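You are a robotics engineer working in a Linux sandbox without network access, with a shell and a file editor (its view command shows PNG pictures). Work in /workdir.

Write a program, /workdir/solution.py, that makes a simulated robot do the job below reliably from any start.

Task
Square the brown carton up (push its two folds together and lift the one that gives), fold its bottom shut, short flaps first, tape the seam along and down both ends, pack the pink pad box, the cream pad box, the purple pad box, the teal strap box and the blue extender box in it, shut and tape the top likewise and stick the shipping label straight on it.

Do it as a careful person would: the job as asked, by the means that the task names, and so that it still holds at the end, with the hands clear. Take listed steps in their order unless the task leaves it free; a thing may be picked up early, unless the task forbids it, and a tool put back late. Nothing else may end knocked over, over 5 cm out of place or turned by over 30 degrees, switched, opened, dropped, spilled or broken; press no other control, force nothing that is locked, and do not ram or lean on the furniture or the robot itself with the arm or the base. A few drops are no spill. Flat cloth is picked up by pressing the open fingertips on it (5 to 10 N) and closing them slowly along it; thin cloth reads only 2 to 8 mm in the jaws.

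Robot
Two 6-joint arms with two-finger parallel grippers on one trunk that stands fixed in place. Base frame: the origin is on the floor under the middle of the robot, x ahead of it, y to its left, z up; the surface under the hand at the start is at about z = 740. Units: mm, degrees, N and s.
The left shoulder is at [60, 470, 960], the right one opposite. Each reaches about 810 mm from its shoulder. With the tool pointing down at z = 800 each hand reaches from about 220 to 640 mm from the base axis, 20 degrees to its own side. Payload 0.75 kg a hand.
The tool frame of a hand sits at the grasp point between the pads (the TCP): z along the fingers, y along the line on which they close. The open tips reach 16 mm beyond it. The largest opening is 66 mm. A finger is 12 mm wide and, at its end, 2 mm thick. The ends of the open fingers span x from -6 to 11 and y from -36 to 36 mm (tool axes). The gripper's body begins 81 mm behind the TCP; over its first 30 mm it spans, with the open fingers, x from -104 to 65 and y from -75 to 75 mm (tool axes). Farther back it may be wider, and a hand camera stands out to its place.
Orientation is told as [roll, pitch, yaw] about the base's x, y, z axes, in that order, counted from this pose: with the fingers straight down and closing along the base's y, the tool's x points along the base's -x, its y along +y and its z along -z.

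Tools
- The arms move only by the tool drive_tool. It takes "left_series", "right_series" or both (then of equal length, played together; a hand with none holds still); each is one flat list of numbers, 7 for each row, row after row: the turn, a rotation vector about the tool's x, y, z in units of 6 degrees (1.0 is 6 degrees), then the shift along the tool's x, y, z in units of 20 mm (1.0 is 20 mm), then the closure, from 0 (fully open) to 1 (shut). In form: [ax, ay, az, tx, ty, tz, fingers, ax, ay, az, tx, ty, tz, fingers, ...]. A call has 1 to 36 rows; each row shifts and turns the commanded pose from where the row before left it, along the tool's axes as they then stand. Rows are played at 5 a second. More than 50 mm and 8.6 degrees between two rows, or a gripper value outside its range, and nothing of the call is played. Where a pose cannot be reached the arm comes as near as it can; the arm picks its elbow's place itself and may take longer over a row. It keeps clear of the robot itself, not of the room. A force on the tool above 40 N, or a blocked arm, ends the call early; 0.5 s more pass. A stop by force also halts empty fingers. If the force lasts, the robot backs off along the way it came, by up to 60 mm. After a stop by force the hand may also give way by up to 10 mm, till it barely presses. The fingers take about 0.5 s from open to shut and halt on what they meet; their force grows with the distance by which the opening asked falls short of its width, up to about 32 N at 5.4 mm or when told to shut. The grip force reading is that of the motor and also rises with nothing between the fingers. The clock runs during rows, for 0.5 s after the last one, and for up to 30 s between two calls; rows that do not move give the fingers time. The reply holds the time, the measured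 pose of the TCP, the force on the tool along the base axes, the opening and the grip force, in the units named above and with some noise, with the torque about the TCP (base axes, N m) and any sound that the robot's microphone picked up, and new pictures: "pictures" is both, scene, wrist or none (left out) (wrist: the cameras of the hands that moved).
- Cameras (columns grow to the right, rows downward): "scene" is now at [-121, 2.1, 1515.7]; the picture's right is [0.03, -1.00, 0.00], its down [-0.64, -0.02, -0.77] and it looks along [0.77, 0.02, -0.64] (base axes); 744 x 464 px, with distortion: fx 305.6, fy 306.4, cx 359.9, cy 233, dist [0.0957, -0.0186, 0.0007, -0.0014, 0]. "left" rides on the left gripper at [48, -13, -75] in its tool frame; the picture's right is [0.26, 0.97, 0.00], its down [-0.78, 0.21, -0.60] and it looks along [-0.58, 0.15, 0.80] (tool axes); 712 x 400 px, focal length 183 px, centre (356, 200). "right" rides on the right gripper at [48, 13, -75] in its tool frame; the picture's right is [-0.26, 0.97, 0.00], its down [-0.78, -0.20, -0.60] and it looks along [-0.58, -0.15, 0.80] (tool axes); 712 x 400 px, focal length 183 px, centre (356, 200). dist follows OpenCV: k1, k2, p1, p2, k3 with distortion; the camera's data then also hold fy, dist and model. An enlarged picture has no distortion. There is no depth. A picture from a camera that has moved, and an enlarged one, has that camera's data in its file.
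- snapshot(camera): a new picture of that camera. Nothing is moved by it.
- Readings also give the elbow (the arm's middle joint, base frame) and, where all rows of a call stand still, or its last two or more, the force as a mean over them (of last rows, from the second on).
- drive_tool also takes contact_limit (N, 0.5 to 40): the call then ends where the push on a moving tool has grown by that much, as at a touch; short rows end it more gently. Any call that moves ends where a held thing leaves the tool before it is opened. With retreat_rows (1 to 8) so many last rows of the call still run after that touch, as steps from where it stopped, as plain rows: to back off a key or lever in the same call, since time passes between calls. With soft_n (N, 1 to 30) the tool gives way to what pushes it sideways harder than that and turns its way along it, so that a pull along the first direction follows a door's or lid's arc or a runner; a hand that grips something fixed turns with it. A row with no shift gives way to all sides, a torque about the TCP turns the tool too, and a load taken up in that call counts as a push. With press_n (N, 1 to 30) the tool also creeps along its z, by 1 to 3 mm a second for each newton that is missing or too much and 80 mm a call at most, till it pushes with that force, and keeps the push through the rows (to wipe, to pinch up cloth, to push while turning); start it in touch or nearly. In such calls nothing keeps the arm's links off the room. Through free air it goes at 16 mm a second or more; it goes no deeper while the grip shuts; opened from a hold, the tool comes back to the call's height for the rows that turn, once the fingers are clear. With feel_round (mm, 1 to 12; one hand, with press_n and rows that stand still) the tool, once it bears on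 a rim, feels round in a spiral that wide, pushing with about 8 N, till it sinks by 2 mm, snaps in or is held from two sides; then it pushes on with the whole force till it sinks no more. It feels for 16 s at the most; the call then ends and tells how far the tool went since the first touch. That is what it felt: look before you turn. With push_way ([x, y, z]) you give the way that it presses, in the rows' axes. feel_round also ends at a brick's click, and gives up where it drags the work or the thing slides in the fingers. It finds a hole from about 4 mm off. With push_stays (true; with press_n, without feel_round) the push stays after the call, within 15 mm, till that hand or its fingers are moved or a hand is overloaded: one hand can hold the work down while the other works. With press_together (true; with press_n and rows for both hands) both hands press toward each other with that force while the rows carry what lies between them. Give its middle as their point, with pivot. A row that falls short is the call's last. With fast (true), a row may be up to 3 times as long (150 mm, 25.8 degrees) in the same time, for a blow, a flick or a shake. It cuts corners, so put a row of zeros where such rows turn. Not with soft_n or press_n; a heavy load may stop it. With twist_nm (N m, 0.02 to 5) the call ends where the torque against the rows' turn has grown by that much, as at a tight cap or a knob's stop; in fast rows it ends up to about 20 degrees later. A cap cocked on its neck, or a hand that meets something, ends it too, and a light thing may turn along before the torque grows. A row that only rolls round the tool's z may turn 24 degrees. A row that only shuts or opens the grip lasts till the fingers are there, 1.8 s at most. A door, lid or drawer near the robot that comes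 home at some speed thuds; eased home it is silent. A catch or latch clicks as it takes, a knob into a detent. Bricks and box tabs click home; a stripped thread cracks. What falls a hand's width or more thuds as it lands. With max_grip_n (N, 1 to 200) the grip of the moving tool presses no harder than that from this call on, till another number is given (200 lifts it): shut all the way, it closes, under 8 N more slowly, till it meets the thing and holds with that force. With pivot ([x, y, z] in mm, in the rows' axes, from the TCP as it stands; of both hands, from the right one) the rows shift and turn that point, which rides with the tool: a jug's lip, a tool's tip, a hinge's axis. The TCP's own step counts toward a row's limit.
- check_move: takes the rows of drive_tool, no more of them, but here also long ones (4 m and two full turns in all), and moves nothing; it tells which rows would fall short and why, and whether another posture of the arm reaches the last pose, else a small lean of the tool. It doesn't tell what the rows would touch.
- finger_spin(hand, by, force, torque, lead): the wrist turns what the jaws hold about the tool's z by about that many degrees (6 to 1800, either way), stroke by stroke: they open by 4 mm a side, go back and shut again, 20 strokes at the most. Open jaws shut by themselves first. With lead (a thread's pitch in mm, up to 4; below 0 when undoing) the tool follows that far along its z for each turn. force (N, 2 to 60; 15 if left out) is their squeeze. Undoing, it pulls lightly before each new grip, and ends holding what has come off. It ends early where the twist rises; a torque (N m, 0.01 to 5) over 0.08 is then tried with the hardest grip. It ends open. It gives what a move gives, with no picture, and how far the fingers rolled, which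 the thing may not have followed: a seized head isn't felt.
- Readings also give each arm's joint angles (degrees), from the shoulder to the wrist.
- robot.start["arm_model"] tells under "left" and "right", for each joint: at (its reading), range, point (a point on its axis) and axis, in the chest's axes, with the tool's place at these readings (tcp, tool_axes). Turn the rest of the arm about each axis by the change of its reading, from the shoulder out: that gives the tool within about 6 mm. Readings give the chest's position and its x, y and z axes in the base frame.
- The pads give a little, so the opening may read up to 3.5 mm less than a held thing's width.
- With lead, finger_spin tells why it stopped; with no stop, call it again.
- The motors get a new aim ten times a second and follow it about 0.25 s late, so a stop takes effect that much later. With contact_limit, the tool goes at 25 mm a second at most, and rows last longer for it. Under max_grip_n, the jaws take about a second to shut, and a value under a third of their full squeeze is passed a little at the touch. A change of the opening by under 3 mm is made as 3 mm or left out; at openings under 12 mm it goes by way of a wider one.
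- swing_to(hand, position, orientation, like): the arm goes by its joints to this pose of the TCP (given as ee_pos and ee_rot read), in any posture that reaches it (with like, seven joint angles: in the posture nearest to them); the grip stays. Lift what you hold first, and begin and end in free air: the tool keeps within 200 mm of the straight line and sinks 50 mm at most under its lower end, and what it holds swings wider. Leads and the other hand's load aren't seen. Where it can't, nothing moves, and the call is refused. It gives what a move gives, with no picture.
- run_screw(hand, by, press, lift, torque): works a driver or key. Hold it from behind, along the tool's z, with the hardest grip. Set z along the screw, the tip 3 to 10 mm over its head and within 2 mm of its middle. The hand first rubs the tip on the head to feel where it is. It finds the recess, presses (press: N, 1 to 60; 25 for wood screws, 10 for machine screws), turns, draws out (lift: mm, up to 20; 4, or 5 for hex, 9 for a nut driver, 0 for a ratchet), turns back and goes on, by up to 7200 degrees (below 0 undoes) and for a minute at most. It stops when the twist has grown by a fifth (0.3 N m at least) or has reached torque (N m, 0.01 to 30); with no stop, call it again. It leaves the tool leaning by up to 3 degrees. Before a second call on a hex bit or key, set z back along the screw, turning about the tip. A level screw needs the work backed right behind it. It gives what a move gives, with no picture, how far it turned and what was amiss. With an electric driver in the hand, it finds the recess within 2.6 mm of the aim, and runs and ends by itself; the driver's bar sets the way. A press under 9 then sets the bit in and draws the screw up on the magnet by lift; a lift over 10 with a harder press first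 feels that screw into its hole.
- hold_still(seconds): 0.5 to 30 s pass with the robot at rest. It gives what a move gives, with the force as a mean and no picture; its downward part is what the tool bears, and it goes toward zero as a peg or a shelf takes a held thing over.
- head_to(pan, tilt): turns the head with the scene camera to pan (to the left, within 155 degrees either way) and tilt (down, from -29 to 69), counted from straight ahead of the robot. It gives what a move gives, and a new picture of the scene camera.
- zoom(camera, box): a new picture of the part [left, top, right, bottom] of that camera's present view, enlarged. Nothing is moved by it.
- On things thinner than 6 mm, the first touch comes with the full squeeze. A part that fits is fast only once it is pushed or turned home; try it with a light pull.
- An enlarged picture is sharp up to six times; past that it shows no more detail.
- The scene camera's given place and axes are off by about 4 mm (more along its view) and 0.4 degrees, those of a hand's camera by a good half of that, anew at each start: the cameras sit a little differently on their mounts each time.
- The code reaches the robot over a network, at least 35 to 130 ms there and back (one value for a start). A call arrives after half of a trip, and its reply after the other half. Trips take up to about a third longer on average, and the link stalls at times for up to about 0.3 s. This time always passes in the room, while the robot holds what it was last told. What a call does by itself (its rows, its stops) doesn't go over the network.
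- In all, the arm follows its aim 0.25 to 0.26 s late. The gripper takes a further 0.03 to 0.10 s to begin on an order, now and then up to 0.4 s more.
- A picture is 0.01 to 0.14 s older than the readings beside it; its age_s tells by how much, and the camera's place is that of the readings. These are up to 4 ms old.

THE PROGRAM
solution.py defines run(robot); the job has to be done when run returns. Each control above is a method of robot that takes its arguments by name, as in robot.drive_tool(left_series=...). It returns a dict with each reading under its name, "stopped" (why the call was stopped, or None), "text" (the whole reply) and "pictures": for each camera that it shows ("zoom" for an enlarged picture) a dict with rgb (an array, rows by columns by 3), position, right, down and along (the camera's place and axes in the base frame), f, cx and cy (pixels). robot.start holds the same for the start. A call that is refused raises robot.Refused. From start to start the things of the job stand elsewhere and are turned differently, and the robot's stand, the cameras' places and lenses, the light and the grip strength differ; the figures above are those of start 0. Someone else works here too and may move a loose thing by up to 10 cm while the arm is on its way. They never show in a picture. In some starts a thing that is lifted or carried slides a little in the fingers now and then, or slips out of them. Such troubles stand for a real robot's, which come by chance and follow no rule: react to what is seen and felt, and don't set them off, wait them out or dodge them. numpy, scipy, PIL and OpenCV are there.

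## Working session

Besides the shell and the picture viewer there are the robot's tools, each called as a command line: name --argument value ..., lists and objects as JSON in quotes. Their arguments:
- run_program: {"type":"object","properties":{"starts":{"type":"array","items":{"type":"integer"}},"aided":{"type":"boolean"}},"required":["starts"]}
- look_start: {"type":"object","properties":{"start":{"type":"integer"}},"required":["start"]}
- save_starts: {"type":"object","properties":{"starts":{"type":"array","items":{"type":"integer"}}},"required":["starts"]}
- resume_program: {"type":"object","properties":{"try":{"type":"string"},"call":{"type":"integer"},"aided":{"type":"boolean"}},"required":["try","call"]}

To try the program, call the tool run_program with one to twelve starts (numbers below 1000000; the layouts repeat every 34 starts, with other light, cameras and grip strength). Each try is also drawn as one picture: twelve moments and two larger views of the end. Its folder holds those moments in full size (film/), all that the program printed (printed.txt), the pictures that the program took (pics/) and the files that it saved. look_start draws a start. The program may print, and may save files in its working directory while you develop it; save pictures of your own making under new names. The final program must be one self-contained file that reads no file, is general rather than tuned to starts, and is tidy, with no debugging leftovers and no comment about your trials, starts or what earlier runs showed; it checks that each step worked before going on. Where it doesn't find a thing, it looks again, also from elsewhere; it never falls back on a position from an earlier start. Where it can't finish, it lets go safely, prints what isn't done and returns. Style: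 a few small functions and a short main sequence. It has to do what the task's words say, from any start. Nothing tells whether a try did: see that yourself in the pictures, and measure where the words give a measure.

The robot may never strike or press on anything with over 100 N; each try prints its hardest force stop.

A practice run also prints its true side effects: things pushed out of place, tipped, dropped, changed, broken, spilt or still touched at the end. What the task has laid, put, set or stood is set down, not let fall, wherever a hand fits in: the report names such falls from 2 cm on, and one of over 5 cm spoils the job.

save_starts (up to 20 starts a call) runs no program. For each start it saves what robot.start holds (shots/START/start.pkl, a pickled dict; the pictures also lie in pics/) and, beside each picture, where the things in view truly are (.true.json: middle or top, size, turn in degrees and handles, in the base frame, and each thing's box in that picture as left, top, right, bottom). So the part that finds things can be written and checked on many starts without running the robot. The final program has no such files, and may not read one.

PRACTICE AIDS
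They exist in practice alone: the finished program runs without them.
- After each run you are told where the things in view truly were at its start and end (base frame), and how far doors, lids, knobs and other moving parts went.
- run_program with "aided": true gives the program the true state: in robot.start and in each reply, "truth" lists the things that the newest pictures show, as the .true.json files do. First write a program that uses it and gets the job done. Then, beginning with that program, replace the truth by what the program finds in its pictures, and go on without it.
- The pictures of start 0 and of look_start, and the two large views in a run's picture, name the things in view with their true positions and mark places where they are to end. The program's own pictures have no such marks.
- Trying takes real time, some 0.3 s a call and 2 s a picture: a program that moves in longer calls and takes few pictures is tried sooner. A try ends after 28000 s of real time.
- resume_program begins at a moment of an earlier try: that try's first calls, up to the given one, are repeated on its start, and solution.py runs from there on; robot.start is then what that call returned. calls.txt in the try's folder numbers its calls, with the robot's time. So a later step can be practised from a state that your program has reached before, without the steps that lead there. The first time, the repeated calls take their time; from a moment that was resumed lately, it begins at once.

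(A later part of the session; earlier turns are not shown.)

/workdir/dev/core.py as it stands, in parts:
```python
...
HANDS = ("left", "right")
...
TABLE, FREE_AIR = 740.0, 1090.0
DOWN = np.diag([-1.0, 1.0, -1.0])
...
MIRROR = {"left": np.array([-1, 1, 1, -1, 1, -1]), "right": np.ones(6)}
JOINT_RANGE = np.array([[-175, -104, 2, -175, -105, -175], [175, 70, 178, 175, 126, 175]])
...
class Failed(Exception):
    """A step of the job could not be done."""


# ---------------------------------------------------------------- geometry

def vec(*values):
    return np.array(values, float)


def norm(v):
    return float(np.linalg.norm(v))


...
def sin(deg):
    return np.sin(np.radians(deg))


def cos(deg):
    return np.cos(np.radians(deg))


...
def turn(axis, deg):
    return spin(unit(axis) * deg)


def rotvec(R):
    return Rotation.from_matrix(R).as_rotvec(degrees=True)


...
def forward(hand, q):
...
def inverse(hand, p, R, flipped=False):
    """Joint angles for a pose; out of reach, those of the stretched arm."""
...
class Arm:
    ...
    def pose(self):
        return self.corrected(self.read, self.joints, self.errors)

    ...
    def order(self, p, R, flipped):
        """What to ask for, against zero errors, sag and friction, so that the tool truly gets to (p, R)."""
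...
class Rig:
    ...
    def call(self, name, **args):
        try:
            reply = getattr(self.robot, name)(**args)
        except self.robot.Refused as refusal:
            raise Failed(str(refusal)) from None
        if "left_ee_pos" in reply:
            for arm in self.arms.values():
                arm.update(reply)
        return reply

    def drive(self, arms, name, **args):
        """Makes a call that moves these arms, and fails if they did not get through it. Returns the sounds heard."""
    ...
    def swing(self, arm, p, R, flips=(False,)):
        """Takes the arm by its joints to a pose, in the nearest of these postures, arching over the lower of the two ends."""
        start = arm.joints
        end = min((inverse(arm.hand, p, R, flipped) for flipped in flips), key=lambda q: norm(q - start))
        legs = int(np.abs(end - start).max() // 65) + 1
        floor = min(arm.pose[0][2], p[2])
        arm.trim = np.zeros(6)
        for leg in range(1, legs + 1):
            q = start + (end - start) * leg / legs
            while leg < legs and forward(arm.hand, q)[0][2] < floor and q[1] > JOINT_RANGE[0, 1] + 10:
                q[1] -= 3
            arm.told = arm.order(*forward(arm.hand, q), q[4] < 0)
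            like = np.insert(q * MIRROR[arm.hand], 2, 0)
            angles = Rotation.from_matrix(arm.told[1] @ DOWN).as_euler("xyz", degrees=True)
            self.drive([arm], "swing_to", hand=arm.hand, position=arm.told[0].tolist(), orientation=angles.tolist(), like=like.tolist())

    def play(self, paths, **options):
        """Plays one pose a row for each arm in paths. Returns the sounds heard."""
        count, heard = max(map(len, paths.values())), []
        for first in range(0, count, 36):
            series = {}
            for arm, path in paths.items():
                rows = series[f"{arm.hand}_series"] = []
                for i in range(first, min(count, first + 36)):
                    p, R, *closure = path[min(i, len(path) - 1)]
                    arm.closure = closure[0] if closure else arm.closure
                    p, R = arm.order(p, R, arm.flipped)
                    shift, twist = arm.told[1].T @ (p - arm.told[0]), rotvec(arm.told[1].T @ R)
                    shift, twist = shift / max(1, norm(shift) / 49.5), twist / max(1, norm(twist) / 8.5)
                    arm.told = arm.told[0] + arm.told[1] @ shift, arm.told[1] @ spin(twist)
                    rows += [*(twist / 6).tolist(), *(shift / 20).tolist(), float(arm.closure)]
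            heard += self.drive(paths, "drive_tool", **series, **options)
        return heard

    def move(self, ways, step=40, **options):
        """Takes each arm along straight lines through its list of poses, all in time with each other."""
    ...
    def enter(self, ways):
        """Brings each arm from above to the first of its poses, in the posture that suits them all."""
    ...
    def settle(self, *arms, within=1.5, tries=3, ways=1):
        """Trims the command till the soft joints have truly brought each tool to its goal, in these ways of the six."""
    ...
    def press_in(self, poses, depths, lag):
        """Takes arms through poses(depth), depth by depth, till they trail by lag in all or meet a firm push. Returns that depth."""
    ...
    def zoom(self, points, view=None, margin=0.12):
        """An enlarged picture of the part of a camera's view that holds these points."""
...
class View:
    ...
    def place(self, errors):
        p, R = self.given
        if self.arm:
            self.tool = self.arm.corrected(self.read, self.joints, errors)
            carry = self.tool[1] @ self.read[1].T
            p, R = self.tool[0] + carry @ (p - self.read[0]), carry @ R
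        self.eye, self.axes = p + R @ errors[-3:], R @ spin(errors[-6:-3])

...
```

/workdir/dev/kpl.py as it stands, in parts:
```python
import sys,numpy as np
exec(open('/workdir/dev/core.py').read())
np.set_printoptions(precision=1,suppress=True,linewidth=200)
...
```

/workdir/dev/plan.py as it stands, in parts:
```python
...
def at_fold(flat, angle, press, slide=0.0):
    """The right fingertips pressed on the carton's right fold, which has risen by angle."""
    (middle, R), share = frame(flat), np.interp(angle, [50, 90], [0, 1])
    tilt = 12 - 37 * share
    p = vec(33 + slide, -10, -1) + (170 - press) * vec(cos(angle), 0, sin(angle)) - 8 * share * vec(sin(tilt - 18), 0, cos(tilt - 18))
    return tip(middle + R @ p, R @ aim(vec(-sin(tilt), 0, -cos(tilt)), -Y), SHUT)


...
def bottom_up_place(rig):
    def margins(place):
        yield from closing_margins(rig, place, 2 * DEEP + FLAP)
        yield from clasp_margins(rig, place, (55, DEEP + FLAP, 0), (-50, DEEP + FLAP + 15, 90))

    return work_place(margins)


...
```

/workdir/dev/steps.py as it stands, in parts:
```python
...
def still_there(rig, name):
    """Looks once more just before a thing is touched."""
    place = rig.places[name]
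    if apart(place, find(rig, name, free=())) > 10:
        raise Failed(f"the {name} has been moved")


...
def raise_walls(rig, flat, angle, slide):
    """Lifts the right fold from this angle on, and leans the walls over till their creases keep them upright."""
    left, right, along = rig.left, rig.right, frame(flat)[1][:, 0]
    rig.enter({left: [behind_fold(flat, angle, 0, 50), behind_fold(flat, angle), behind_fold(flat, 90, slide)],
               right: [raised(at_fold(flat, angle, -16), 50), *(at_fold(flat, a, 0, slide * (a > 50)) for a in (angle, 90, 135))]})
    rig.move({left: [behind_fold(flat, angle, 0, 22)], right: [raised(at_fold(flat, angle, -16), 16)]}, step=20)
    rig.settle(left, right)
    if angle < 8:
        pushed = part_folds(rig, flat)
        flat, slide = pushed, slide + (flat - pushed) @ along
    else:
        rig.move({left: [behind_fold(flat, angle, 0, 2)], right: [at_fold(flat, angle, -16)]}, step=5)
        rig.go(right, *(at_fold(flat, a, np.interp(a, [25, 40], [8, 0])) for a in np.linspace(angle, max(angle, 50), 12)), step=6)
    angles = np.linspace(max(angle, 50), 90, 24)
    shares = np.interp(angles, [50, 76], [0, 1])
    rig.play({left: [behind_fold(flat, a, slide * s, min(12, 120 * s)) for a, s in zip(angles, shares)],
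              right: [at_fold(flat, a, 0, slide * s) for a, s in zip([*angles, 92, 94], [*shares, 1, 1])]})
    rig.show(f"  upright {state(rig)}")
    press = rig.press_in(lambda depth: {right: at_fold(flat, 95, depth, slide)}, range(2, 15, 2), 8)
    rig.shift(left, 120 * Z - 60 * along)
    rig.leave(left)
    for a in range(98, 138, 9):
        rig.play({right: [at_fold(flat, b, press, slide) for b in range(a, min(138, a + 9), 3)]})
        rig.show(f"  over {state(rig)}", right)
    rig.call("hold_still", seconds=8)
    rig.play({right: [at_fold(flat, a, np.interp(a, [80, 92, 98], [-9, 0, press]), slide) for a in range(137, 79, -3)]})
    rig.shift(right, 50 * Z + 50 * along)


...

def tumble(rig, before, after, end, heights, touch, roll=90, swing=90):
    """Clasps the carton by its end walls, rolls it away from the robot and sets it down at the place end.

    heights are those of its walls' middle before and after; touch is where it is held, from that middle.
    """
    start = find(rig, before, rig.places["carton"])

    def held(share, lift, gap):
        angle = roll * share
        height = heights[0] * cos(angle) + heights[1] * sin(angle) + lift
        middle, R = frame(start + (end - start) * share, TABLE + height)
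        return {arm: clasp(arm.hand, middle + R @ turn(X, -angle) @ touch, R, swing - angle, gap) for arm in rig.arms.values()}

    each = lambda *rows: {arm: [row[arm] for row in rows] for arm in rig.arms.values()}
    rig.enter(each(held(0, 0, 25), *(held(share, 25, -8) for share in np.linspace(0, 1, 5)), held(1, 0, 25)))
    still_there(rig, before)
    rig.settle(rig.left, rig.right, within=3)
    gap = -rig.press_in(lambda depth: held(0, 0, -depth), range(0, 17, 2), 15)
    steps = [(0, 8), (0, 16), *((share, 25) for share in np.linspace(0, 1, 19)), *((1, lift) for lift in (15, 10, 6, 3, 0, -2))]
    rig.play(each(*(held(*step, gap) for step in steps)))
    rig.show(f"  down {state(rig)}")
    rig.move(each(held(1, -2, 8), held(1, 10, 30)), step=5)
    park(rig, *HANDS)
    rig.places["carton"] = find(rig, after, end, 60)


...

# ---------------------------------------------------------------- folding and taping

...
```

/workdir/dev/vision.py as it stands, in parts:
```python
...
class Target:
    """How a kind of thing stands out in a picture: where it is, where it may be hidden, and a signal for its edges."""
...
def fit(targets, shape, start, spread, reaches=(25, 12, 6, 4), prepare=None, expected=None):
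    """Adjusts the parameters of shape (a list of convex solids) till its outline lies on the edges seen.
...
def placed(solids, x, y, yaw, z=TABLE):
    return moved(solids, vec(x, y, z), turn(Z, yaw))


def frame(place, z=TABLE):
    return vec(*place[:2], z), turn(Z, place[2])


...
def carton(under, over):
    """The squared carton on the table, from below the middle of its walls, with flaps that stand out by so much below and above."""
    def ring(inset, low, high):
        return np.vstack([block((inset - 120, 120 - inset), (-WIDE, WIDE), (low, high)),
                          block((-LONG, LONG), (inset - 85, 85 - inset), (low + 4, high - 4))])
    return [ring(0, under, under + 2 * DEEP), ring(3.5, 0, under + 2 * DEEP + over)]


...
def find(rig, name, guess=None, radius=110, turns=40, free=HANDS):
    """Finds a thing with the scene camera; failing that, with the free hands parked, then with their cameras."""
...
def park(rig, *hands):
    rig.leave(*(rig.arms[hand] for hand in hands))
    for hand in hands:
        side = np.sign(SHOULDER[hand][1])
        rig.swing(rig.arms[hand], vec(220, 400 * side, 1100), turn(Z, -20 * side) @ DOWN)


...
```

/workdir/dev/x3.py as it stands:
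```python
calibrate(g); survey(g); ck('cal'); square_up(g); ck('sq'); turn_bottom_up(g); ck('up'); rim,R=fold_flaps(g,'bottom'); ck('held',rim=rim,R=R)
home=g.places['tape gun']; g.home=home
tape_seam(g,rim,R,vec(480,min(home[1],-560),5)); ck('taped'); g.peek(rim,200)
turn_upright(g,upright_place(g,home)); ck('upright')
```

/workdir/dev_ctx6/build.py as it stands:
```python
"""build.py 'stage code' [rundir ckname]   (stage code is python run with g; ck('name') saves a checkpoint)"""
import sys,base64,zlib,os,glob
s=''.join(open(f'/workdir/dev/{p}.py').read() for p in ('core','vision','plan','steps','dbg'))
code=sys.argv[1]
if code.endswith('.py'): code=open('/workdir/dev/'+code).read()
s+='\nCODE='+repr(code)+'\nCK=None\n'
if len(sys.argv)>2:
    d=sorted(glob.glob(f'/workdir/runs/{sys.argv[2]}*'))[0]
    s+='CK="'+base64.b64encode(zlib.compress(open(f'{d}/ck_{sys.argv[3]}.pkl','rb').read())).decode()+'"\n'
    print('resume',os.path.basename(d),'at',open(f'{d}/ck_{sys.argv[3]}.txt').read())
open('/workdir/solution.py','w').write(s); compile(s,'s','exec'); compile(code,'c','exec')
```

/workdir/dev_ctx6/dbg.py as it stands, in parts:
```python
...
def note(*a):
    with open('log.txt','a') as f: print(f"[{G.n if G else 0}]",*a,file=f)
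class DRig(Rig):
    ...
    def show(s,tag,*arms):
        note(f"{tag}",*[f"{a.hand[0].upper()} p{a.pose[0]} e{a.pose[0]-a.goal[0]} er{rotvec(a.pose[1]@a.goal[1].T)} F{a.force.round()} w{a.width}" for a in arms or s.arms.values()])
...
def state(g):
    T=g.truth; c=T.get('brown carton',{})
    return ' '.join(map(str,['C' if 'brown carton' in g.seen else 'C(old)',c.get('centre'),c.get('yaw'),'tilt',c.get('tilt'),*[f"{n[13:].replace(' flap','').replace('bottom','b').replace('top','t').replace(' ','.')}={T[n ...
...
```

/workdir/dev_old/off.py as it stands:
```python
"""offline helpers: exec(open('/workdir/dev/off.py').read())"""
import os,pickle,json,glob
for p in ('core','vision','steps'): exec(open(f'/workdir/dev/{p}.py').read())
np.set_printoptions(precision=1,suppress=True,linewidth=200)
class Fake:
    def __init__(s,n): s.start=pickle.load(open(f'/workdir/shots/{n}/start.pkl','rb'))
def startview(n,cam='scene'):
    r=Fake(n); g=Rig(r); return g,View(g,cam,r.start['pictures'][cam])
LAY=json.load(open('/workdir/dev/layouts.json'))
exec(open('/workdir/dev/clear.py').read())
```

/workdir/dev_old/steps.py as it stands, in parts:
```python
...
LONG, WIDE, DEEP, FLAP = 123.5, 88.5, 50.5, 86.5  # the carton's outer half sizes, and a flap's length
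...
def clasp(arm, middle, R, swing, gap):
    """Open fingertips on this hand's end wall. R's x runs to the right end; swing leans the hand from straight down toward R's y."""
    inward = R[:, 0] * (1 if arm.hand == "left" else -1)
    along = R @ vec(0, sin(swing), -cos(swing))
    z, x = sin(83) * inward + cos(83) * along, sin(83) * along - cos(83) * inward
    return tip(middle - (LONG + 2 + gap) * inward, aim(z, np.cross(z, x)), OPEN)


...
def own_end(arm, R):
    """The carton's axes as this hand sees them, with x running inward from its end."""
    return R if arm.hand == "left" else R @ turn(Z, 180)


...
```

resume_program --try "065_start32" --call 172 --aided true

```text
start 32: the program ran to its end; ended at 284 s after 19 calls; force stops 0; side effects: order carton back bottom is still touched; order carton front bottom is still touched; order gun is still touched; picture: runs/066_start32/film.png
truly, at the start (base frame, mm): brown carton middle [432.0, -159.0, 742.0], turned -114.0 degrees; pink pad box middle [515.0, 173.0, 767.0], turned 2.0 degrees; brown carton inside top [392.0, -140.0, 828.0], turned -114.0 degrees; cream pad box middle [370.0, 173.0, 767.0], turned -3.0 degrees; purple pad box middle [560.0, 87.0, 767.0], turned 0.0 degrees; teal strap box middle [437.0, 87.0, 764.0], turned 3.0 degrees; blue extender box middle [325.0, 87.0, 764.0], turned -4.0 degrees; shipping label middle [698.0, -383.0, 815.0], turned -75.0 degrees; brown carton back wall middle [362.0, -313.0, 752.0], turned to 178.0 degrees (shut 90.0, open 0.0); brown carton back bottom flap middle [277.0, -275.0, 752.0], turned to 0.0 degrees (shut 90.0, open 0.0); brown carton left wall middle [447.0, -127.0, 749.0], turned to 2.0 degrees (shut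 90.0, open 0.0); brown carton back top flap middle [448.0, -352.0, 752.0], turned to 0.0 degrees (shut 90.0, open 0.0); brown carton front bottom flap middle [347.0, -120.0, 742.0], turned to 0.0 degrees (shut 90.0, open 0.0); brown carton left bottom flap middle [365.0, -90.0, 749.0], turned to 0.0 degrees (shut 90.0, open 0.0); brown carton front top flap middle [518.0, -197.0, 742.0], turned to 0.0 degrees (shut 90.0, open 0.0); brown carton left top flap middle [529.0, -164.0, 749.0], turned to 0.0 degrees (shut 90.0, open 0.0)
truly, at the end (base frame, mm): brown carton middle [320.0, -237.0, 876.0], turned -69.0 degrees; pink pad box middle [515.0, 173.0, 767.0], turned 2.0 degrees; brown carton inside top [401.0, -207.0, 921.0], turned -69.0 degrees; cream pad box middle [370.0, 173.0, 767.0], turned -3.0 degrees; purple pad box middle [560.0, 87.0, 767.0], turned 0.0 degrees; teal strap box middle [436.0, 89.0, 764.0], turned 4.0 degrees; blue extender box middle [325.0, 87.0, 764.0], turned -4.0 degrees; shipping label middle [698.0, -383.0, 815.0], turned -75.0 degrees; brown carton left bottom flap middle [374.0, -131.0, 923.0], turned to 90.0 degrees (shut 90.0, open 0.0); red tape gun middle [471.0, -359.0, 1089.0], turned -72.0 degrees; brown carton front bottom flap middle [361.0, -222.0, 927.0], turned to 90.3 degrees (shut 90.0, open 0.0); brown carton left wall middle [358.0, -91.0, 876.0], turned to 91.2 degrees (shut 90.0, open 0.0); brown carton back bottom flap middle [441.0, -188.0, 927.0], turned to 90.3 degrees (shut 90.0, open 0.0); brown carton back wall middle [481.0, -173.0, 876.0], turned to 88.8 degrees (shut 90.0, open 0.0); brown carton right bottom flap middle [428.0, -279.0, 923.0], turned to 90.0 degrees (shut 90.0, open 0.0); brown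 carton left top flap middle [358.0, -91.0, 786.0], turned to 0.0 degrees (shut 90.0, open 0.0)
truly, parts that move: brown carton back wall turns from 90 (shut) to 0 (open) degrees: 178 at the start, 88.8 to 178 on the way, 88.8 at the end; brown carton back bottom flap turns from 90 (shut) to 0 (open) degrees: 0 at the start, 0 to 90.3 on the way, 90.3 at the end; brown carton left wall turns from 90 (shut) to 0 (open) degrees: 2 at the start, 2 to 91.2 on the way, 91.2 at the end; brown carton back top flap turns from 90 (shut) to 0 (open) degrees: 0 at the start, 0 to 0 on the way, 0 at the end; brown carton front bottom flap turns from 90 (shut) to 0 (open) degrees: 0 at the start, 0 to 90.3 on the way, 90.3 at the end; brown carton left bottom flap turns from 90 (shut) to 0 (open) degrees: 0 at the start, 0 to 90 on the way, 90 at the end; brown carton front top flap turns from 90 (shut) to 0 (open) degrees: 0 at the start, 0 to 4.8 on the way, 4.8 at the end; brown carton left top flap turns from 90 (shut) to 0 (open) degrees: 0 at the start, 0 to 0 on the way, 0 at the end
```

```bash
cd /workdir && cut -c1-460 runs/066*/log.txt
```

```text
[172] chk [-0.5, -17.9, 108.2, 88.6, 9.9, -17.2] every row is in reach
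[172] ok [ -0.5 -17.9 108.2  88.6  20.  -17.2] [ -0.7 -15.2 108.4  88.1  20.5 -16.2] [ 513.4 -405.6 1259.7] 262.4
[172] ok [-27.9 -17.5 109.1  22.   62.4 -40.9] [-27.7 -15.  109.1  21.7  62.9 -40.8] [ 404.7 -577.4 1088.9] 264.6
[172] ok [ -0.5 -17.9 108.2  66.    9.9 -17.2] [ -0.5 -15.2 108.3  63.6  10.4 -14.8] [ 522.1 -442.6 1247.3] 266.6
[172] ok [-27.9 -17.5 109.1  22.   62.4 -40.9] [-27.6 -15.  109.   21.4  62.4 -40.6] [ 404.7 -577.4 1088.9] 268.5
[172] REF [-20.  -17.9 108.2  88.6   9.9 -17.2] [ 505.8 -595.7 1260.5] it found no way there; nothing moved
[172] REF [ -0.5 -10.  115.   88.6   9.9 -17.2] [ 547.1 -439.9 1136.4] it found no way there; nothing moved
[172] ok [-10.  -17.9 108.2  88.6  40.  -17.2] [-10.  -15.4 108.3  87.4  40.  -15.8] [ 494.  -416.  1258.4] 270.8
[172] ok [-27.9 -17.5 109.1  22.   62.4 -40.9] [-27.7 -14.9 108.9  21.5  63.2 -40.6] [ 404.7 -577.4 1088.9] 272.8
[172] ok [-10.  -17.9 108.2  22.    9.9 -40. ] [-10.3 -15.4 109.4  23.2  11.  -41.8] [ 517.  -537.5 1229.4] 274.6
[172] ok [-27.9 -17.5 109.1  22.   62.4 -40.9] [-27.5 -15.2 109.2  21.4  62.3 -41.2] [ 404.7 -577.4 1088.9] 276.4
[172] REF [-10.  -17.9 108.2  22.  -20.  -40. ] [ 501.8 -573.9 1324.8] it found no way there; nothing moved
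[172] REF [-10.  -17.9 108.2  88.  -25.  -17. ] [ 484.7 -630.7 1264.3] it found no way there; nothing moved
[172] ok [-10.  -17.9 108.2  66.   27.  -25. ] [-10.3 -15.2 108.2  65.2  27.9 -24.7] [ 510.6 -465.2 1224.5] 278.2
[172] ok [ -0.5 -17.9 108.2  88.6   9.9 -17.2] [ -0.7 -15.3 108.4  89.   10.4 -17.8] [ 522.2 -439.7 1260.5] 279.4
[172] ok [ -0.5 -17.9 108.2  88.6 -20.  -17.2] [ -0.6 -15.3 108.5  89.  -19.5 -16.6] [ 512.2 -542.3 1263. ] 280.8
[172] ok [ 10.  -17.9 108.2 120.  -30.   -5. ] [  9.7 -15.5 108.5 120.6 -29.9  -5. ] [ 506.2 -479.3 1211.4] 282.2
[172] ok [ 26.9 -18.2 107.3 155.2 -42.7   6.4] [ 26.7 -15.8 108.4 155.2 -42.3   6.7] [ 453.3 -334.3 1147.6] 283.6
```

```bash
cd /workdir && cat > /tmp/a.py <<'E'
exec(open('/workdir/dev/off.py').read())
q0=vec(-27.9,-17.5,109.1,22,62.4,-40.9)
L=[('ok',[-0.5,-17.9,108.2,88.6,20,-17.2]),('ok',[-0.5,-17.9,108.2,66,9.9,-17.2]),('REF',[-20,-17.9,108.2,88.6,9.9,-17.2]),('REF',[-0.5,-10,115,88.6,9.9,-17.2]),('ok',[-10,-17.9,108.2,88.6,40,-17.2]),('ok',[-10,-17.9,108.2,22,9.9,-40]),('REF',[-10,-17.9,108.2,22,-20,-40]),('REF',[-10,-17.9,108.2,88,-25,-17]),('REF',[-0.5,-17.9,108.2,88.6,9.9,-17.2]),('REF',[26.9,-18.2,107.3,155.2,-42.7,6.4]),('REF',[8.6,-18,107.9,110.8,-7.7,-9.4]),('ok',[-27.9,-17.5,109.1,66.4,62.4,-40.9])]
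p0,R0=forward('right',q0)
for s,q in L:
    q=np.array(q,float); p,R=forward('right',q)
    tilt=max(np.degrees(np.arccos(np.clip(forward('right',q0+(q-q0)*t)[1][2]@R0[2],-1,1))) for t in np.linspace(0,1,11))
    alt=inverse('right',p,R,q[4]>0)
    print(s,'rot %.0f tilt %.0f'%(norm(rotvec(R0.T@R)),tilt),'zang %.0f'%np.degrees(np.arccos(R0[:,2]@R[:,2])),'dq',(q-q0).round(),'sum %.0f'%np.abs(q-q0).sum(),'alt',(alt-q0).round())
E
python3 /tmp/a.py
```

```text
ok rot 83 tilt 78 zang 56 dq [ 27.  -0.  -1.  67. -42.  24.] sum 161 alt [  27.   -0.   -1. -113.  -82.  204.]
ok rot 70 tilt 64 zang 52 dq [ 27.  -0.  -1.  44. -52.  24.] sum 149 alt [  27.   -0.   -1. -136.  -72.  204.]
REF rot 96 tilt 78 zang 58 dq [  8.  -0.  -1.  67. -52.  24.] sum 152 alt [   8.   -0.   -1. -113.  -72.  204.]
REF rot 82 tilt 68 zang 42 dq [ 27.   8.   6.  67. -52.  24.] sum 184 alt [  27.    7.    6. -113.  -72.  204.]
ok rot 81 tilt 78 zang 58 dq [ 18.  -0.  -1.  67. -22.  24.] sum 132 alt [  18.   -0.   -1. -113. -102.  204.]
ok rot 50 tilt 49 zang 49 dq [ 18.  -0.  -1.   0. -52.   1.] sum 73 alt [  18.   -0.   -1. -180.  -72.  181.]
REF rot 78 tilt 76 zang 78 dq [ 18.  -0.  -1.   0. -82.   1.] sum 102 alt [  18.   -0.   -1. -180.  -42.  181.]
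REF rot 110 tilt 79 zang 67 dq [ 18.  -0.  -1.  66. -87.  24.] sum 196 alt [  18.   -0.   -1. -114.  -37.  204.]
REF rot 87 tilt 78 zang 56 dq [ 27.  -0.  -1.  67. -52.  24.] sum 171 alt [  27.   -0.   -1. -113.  -72.  204.]
REF rot 155 tilt 95 zang 19 dq [  55.   -1.   -2.  133. -105.   47.] sum 343 alt [  55.   -1.   -2.  -47.  -20. -133.]
REF rot 113 tilt 93 zang 54 dq [ 36.  -0.  -1.  89. -70.  32.] sum 229 alt [ 36.  -1.  -1. -91. -55. 211.]
ok rot 44 tilt 44 zang 39 dq [ 0.  0.  0. 44.  0.  0.] sum 44 alt [  -0.    0.   -0. -136. -125.  180.]
```

```bash
cd /workdir && python3 - <<'E'
import re
p='dev/core.py'; s=open(p).read()
s=s.replace('''    """A step of the job could not be done."""

''','''    """A step of the job could not be done."""


class Refused(Failed):
    """The robot would not make a move."""

''',1)
s=s.replace("raise Failed(str(refusal)) from None","raise Refused(str(refusal)) from None")
old=s[s.index("        legs = int(np.abs(end - start).max() // 65) + 1"):s.index("    def play(self")]
new='''        legs = int(np.abs(end - start).max() // (65 if start[4] * end[4] > 0 else 35)) + 1
        shares, done, floor = np.linspace(0, 1, legs + 1)[1:].tolist(), 0.0, min(arm.pose[0][2], p[2])
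        arm.trim = np.zeros(6)
        while shares:
            q = start + (end - start) * shares[0]
            while shares[0] < 1 and forward(arm.hand, q)[0][2] < floor and q[1] > JOINT_RANGE[0, 1] + 10:
                q[1] -= 3
            arm.told = arm.order(*forward(arm.hand, q), q[4] < 0)
            like = np.insert(q * MIRROR[arm.hand], 2, 0)
            angles = Rotation.from_matrix(arm.told[1] @ DOWN).as_euler("xyz", degrees=True)
            try:
                self.drive([arm], "swing_to", hand=arm.hand, position=arm.told[0].tolist(), orientation=angles.tolist(), like=like.tolist())
                done = shares.pop(0)
            except Refused:
                if (shares[0] - done) * legs < 0.2:
                    raise
                shares.insert(0, (done + shares[0]) / 2)

'''
s=s.replace(old,new); open(p,'w').write(s)

p='dev/steps.py'; s=open(p).read()
old=s[s.index("def tumble("):s.index("# ---------------------------------------------------------------- folding")]
new='''def true_up(rig, place):
    """Shifts the clasping hands past each other till the carton, which stands on its open flaps, has no skew."""
    shape = lambda v: placed([solid + np.outer(solid[:, 1], X) * sin(v[3]) for solid in carton(FLAP, FLAP)], *v[:3])
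    for _ in range(4):
        target = Target(rig.zoom(np.vstack(shape([*place, 0]))), "card")
        (*place, skew), match = fit([target], shape, [*place, 0], [10, 10, 5, 5], (25, 15, 8, 4))
        note(f"  skew {vec(*place, skew)} {match} {state(rig)}")
        if abs(skew) < 1.2:
            break
        across = turn(Z, place[2]) @ Y * LONG * sin(np.clip(skew, -6, 6))
        rig.move({arm: [(arm.goal[0] + across * side, arm.goal[1])] for arm, side in ((rig.left, 1), (rig.right, -1))}, step=3)


def tumble(rig, before, after, end, heights, touch, roll=90, swing=90):
    """Clasps the carton by its end walls, rolls it away from the robot and sets it down at the place end.

    heights are those of its walls' middle before and after; touch is where it is held, from that middle.
    """
    start = find(rig, before, rig.places["carton"])

    def held(share, lift, gap):
        angle = roll * share
        height = heights[0] * cos(angle) + heights[1] * sin(angle) + lift
        middle, R = frame(start + (end - start) * share, TABLE + height)
        return {arm: clasp(arm.hand, middle + R @ turn(X, -angle) @ touch, R, swing - angle, gap) for arm in rig.arms.values()}

    each = lambda *rows: {arm: [row[arm] for row in rows] for arm in rig.arms.values()}
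    rig.enter(each(held(0, 0, 25), *(held(share, 25, -8) for share in np.linspace(0, 1, 5)), held(1, 0, 25)))
    still_there(rig, before)
    rig.settle(rig.left, rig.right, within=3)
    gap = -rig.press_in(lambda depth: held(0, 0, -depth), range(0, 17, 2), 15)
    steps = [(0, 8), (0, 16), *((share, 25) for share in np.linspace(0, 1, 19)), *((1, lift) for lift in (15, 10, 6, 3, 0, -2))]
    rig.play(each(*(held(*step, gap) for step in steps)))
    rig.show(f"  down {state(rig)}")
    if "bottom open" in after:
        true_up(rig, end)
    back = lambda arm, by, up: (arm.goal[0] - own_end(arm.hand, frame(end)[1]) @ X * (by - gap) + up * Z, arm.goal[1])
    rig.move({arm: [back(arm, 8, 0), back(arm, 30, 12)] for arm in rig.arms.values()}, step=5)
    park(rig, *HANDS)
    rig.places["carton"] = find(rig, after, end, 60)


def turn_bottom_up(rig):
    tumble(rig, "lying carton", "carton with its bottom open", bottom_up_place(rig), (WIDE, DEEP + FLAP), 55 * Z)


'''
s=s.replace(old,new)
s=s.replace('''    for a in range(98, 138, 9):
        rig.play({right: [at_fold(flat, b, press, slide) for b in range(a, min(138, a + 9), 3)]})
        rig.show(f"  over {state(rig)}", right)
''','''    rig.play({right: [at_fold(flat, a, press, slide) for a in range(98, 138, 3)]})
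    rig.show(f"  over {state(rig)}", right)
''')
open(p,'w').write(s)
E
python3 dev/build.py x3.py
```

```text
(no output)
```

run_program --starts '[5,32,21]' --aided true

```text
start 5: the program ran to its end; ended at 500 s after 334 calls; force stops 0; side effects: none; picture: runs/067_start5/film.png
truly, at the start (base frame, mm): brown carton middle [427.0, -69.0, 742.0], turned -77.0 degrees; pink pad box middle [396.0, 121.0, 767.0], turned -177.0 degrees; brown carton inside top [383.0, -79.0, 828.0], turned -77.0 degrees; cream pad box middle [541.0, 123.0, 767.0], turned 178.0 degrees; purple pad box middle [350.0, 206.0, 767.0], turned -179.0 degrees; teal strap box middle [473.0, 208.0, 764.0], turned -176.0 degrees; blue extender box middle [584.0, 210.0, 764.0], turned 177.0 degrees; shipping label middle [717.0, -289.0, 815.0], turned -70.0 degrees; goods board middle [465.0, 165.0, 744.0], turned 91.0 degrees; brown carton back bottom flap middle [372.0, -256.0, 752.0], turned to 0.0 degrees (shut 90.0, open 0.0); brown carton back wall middle [464.0, -235.0, 752.0], turned to 178.0 degrees (shut 90.0, open 0.0); brown carton front bottom flap middle [335.0, -90.0, 742.0], turned to 0.0 degrees (shut 90.0, open 0.0); brown carton left bottom flap middle [331.0, -55.0, 749.0], turned to 0.0 degrees (shut 90.0, open 0.0); brown carton left wall middle [419.0, -35.0, 749.0], turned to 2.0 degrees (shut 90.0, open 0.0); brown carton back top flap middle [555.0, -215.0, 752.0], turned to 0.0 degrees (shut 90.0, open 0.0); brown carton front top flap middle [518.0, -49.0, 742.0], turned to 0.0 degrees (shut 90.0, open 0.0)
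truly, at the end (base frame, mm): brown carton middle [452.0, -170.0, 792.0], turned -71.0 degrees; pink pad box middle [396.0, 121.0, 767.0], turned -177.0 degrees; brown carton inside top [370.0, -198.0, 748.0], turned -71.0 degrees; cream pad box middle [541.0, 123.0, 767.0], turned 178.0 degrees; purple pad box middle [350.0, 206.0, 767.0], turned -179.0 degrees; teal strap box middle [473.0, 208.0, 764.0], turned -176.0 degrees; blue extender box middle [584.0, 210.0, 764.0], turned 177.0 degrees; shipping label middle [717.0, -289.0, 815.0], turned -70.0 degrees; brown carton back top flap middle [287.0, -224.0, 886.0], turned to 0.3 degrees (shut 90.0, open 0.0); brown carton right top flap middle [410.0, -312.0, 882.0], turned to 0.0 degrees (shut 90.0, open 0.0); brown carton back wall middle [287.0, -224.0, 792.0], turned to 89.2 degrees (shut 90.0, open 0.0); brown carton right wall middle [409.0, -312.0, 792.0], turned to 90.8 degrees (shut 90.0, open 0.0); brown carton front top flap middle [452.0, -170.0, 886.0], turned to 0.6 degrees (shut 90.0, open 0.0); brown carton left top flap middle [330.0, -82.0, 882.0], turned to 0.0 degrees (shut 90.0, open 0.0); brown carton right bottom flap middle [396.0, -271.0, 746.0], turned to 89.8 degrees (shut 90.0, open 0.0); brown carton back bottom flap middle [328.0, -210.0, 742.0], turned to 90.1 degrees (shut 90.0, open 0.0)
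truly, parts that move: brown carton back bottom flap turns from 90 (shut) to 0 (open) degrees: 0 at the start, 0 to 90.3 on the way, 90.1 at the end; brown carton back wall turns from 90 (shut) to 0 (open) degrees: 178 at the start, 45 to 178 on the way, 89.2 at the end; brown carton front bottom flap turns from 90 (shut) to 0 (open) degrees: 0 at the start, 0 to 90.3 on the way, 90.1 at the end; brown carton left bottom flap turns from 90 (shut) to 0 (open) degrees: 0 at the start, 0 to 93.9 on the way, 89.8 at the end; brown carton left wall turns from 90 (shut) to 0 (open) degrees: 2 at the start, 2 to 135 on the way, 90.8 at the end; brown carton back top flap turns from 90 (shut) to 0 (open) degrees: 0 at the start, -0.5 to 0.6 on the way, 0.3 at the end; brown carton front top flap turns from 90 (shut) to 0 (open) degrees: 0 at the start, 0 to 2.7 on the way, 0.6 at the end; brown carton left top flap turns from 90 (shut) to 0 (open) degrees: 0 at the start, 0 to 0 on the way, 0 at the end

start 32: the program ran to its end; ended at 489 s after 329 calls; force stops 0; side effects: none; picture: runs/067_start32/film.png
truly, at the start (base frame, mm): brown carton middle [432.0, -159.0, 742.0], turned -114.0 degrees; pink pad box middle [515.0, 173.0, 767.0], turned 2.0 degrees; brown carton inside top [392.0, -140.0, 828.0], turned -114.0 degrees; cream pad box middle [370.0, 173.0, 767.0], turned -3.0 degrees; purple pad box middle [560.0, 87.0, 767.0], turned 0.0 degrees; teal strap box middle [437.0, 87.0, 764.0], turned 3.0 degrees; blue extender box middle [325.0, 87.0, 764.0], turned -4.0 degrees; shipping label middle [698.0, -383.0, 815.0], turned -75.0 degrees; brown carton back wall middle [362.0, -313.0, 752.0], turned to 178.0 degrees (shut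 90.0, open 0.0); brown carton back bottom flap middle [277.0, -275.0, 752.0], turned to 0.0 degrees (shut 90.0, open 0.0); brown carton left wall middle [447.0, -127.0, 749.0], turned to 2.0 degrees (shut 90.0, open 0.0); brown carton back top flap middle [448.0, -352.0, 752.0], turned to 0.0 degrees (shut 90.0, open 0.0); brown carton front bottom flap middle [347.0, -120.0, 742.0], turned to 0.0 degrees (shut 90.0, open 0.0); brown carton left bottom flap middle [365.0, -90.0, 749.0], turned to 0.0 degrees (shut 90.0, open 0.0); brown carton front top flap middle [518.0, -197.0, 742.0], turned to 0.0 degrees (shut 90.0, open 0.0); brown carton left top flap middle [529.0, -164.0, 749.0], turned to 0.0 degrees (shut 90.0, open 0.0)
truly, at the end (base frame, mm): brown carton middle [457.0, -196.0, 792.0], turned -72.0 degrees; pink pad box middle [515.0, 173.0, 767.0], turned 2.0 degrees; brown carton inside top [375.0, -224.0, 748.0], turned -72.0 degrees; cream pad box middle [370.0, 173.0, 767.0], turned -3.0 degrees; purple pad box middle [560.0, 87.0, 767.0], turned 0.0 degrees; teal strap box middle [436.0, 89.0, 764.0], turned 5.0 degrees; blue extender box middle [325.0, 87.0, 764.0], turned -4.0 degrees; shipping label middle [698.0, -383.0, 815.0], turned -75.0 degrees; brown carton back top flap middle [293.0, -249.0, 886.0], turned to 1.2 degrees (shut 90.0, open 0.0); brown carton right top flap middle [413.0, -338.0, 882.0], turned to 0.0 degrees (shut 90.0, open 0.0); brown carton back wall middle [292.0, -250.0, 792.0], turned to 89.4 degrees (shut 90.0, open 0.0); brown carton right wall middle [413.0, -339.0, 792.0], turned to 90.6 degrees (shut 90.0, open 0.0); brown carton front top flap middle [458.0, -196.0, 886.0], turned to -0.2 degrees (shut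 90.0, open 0.0); brown carton left top flap middle [336.0, -107.0, 882.0], turned to 0.0 degrees (shut 90.0, open 0.0); brown carton back bottom flap middle [333.0, -236.0, 742.0], turned to 90.0 degrees (shut 90.0, open 0.0); brown carton right bottom flap middle [400.0, -297.0, 745.0], turned to 89.8 degrees (shut 90.0, open 0.0)
truly, parts that move: brown carton back wall turns from 90 (shut) to 0 (open) degrees: 178 at the start, 45 to 178 on the way, 89.4 at the end; brown carton back bottom flap turns from 90 (shut) to 0 (open) degrees: 0 at the start, 0 to 90.3 on the way, 90 at the end; brown carton left wall turns from 90 (shut) to 0 (open) degrees: 2 at the start, 2 to 135 on the way, 90.6 at the end; brown carton back top flap turns from 90 (shut) to 0 (open) degrees: 0 at the start, -0.8 to 5.3 on the way, 1.2 at the end; brown carton front bottom flap turns from 90 (shut) to 0 (open) degrees: 0 at the start, 0 to 90.3 on the way, 90.1 at the end; brown carton left bottom flap turns from 90 (shut) to 0 (open) degrees: 0 at the start, 0 to 95.1 on the way, 89.8 at the end; brown carton front top flap turns from 90 (shut) to 0 (open) degrees: 0 at the start, -0.2 to 5.2 on the way, -0.2 at the end; brown carton left top flap turns from 90 (shut) to 0 (open) degrees: 0 at the start, 0 to 0 on the way, 0 at the end

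start 21: the program ran to its end; ended at 505 s after 334 calls; force stops 0; side effects: none; picture: runs/067_start21/film.png
truly, at the start (base frame, mm): pink pad box middle [385.0, 27.0, 767.0], turned 177.0 degrees; brown carton inside top [391.0, -189.0, 828.0], turned -81.0 degrees; cream pad box middle [530.0, 13.0, 767.0], turned 172.0 degrees; purple pad box middle [349.0, 117.0, 767.0], turned 175.0 degrees; teal strap box middle [471.0, 105.0, 764.0], turned 178.0 degrees; blue extender box middle [583.0, 95.0, 764.0], turned 171.0 degrees; shipping label middle [702.0, -352.0, 815.0], turned -114.0 degrees; brown carton left bottom flap middle [341.0, -162.0, 749.0], turned to 0.0 degrees (shut 90.0, open 0.0); brown carton front bottom flap middle [342.0, -197.0, 742.0], turned to 0.0 degrees (shut 90.0, open 0.0); brown carton left wall middle [429.0, -147.0, 749.0], turned to 2.0 degrees (shut 90.0, open 0.0); brown carton back bottom flap middle [369.0, -365.0, 752.0], turned to 0.0 degrees (shut 90.0, open 0.0); brown carton back wall middle [462.0, -350.0, 752.0], turned to 178.0 degrees (shut 90.0, open 0.0); brown carton left top flap middle [518.0, -133.0, 749.0], turned to 0.0 degrees (shut 90.0, open 0.0); brown carton front top flap middle [528.0, -167.0, 742.0], turned to 0.0 degrees (shut 90.0, open 0.0); brown carton back top flap middle [554.0, -335.0, 752.0], turned to 0.0 degrees (shut 90.0, open 0.0); goods board middle [459.0, 63.0, 744.0], turned 85.0 degrees
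truly, at the end (base frame, mm): brown carton middle [422.0, -239.0, 915.0], turned -50.0 degrees; pink pad box middle [385.0, 27.0, 767.0], turned 177.0 degrees; cream pad box middle [530.0, 13.0, 767.0], turned 172.0 degrees; purple pad box middle [349.0, 117.0, 767.0], turned 175.0 degrees; teal strap box middle [471.0, 105.0, 764.0], turned 178.0 degrees; blue extender box middle [583.0, 95.0, 764.0], turned 171.0 degrees; shipping label middle [702.0, -352.0, 815.0], turned -114.0 degrees; brown carton front top flap middle [350.0, -299.0, 915.0], turned to 0.3 degrees (shut 90.0, open 0.0); brown carton left top flap middle [274.0, -204.0, 829.0], turned to 0.0 degrees (shut 90.0, open 0.0); brown carton right top flap middle [431.0, -390.0, 829.0], turned to 0.0 degrees (shut 90.0, open 0.0); brown carton front bottom flap middle [460.0, -206.0, 872.0], turned to 90.1 degrees (shut 90.0, open 0.0); brown carton left wall middle [343.0, -146.0, 829.0], turned to 90.2 degrees (shut 90.0, open 0.0); brown carton back top flap middle [349.0, -299.0, 743.0], turned to 1.1 degrees (shut 90.0, open 0.0); brown carton left bottom flap middle [406.0, -148.0, 828.0], turned to 89.8 degrees (shut 90.0, open 0.0); brown carton back bottom flap middle [460.0, -206.0, 785.0], turned to 90.1 degrees (shut 90.0, open 0.0); brown carton back wall middle [421.0, -238.0, 742.0], turned to 89.8 degrees (shut 90.0, open 0.0)
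truly, parts that move: brown carton left bottom flap turns from 90 (shut) to 0 (open) degrees: 0 at the start, 0 to 100.2 on the way, 89.8 at the end; brown carton front bottom flap turns from 90 (shut) to 0 (open) degrees: 0 at the start, 0 to 90.3 on the way, 90.1 at the end; brown carton left wall turns from 90 (shut) to 0 (open) degrees: 2 at the start, 2 to 135 on the way, 90.2 at the end; brown carton back bottom flap turns from 90 (shut) to 0 (open) degrees: 0 at the start, 0 to 90.3 on the way, 90.1 at the end; brown carton back wall turns from 90 (shut) to 0 (open) degrees: 178 at the start, 45 to 178 on the way, 89.8 at the end; brown carton left top flap turns from 90 (shut) to 0 (open) degrees: 0 at the start, 0 to 0 on the way, 0 at the end; brown carton front top flap turns from 90 (shut) to 0 (open) degrees: 0 at the start, 0 to 4.8 on the way, 0.3 at the end; brown carton back top flap turns from 90 (shut) to 0 (open) degrees: 0 at the start, -0.4 to 1.1 on the way, 1.1 at the end
```

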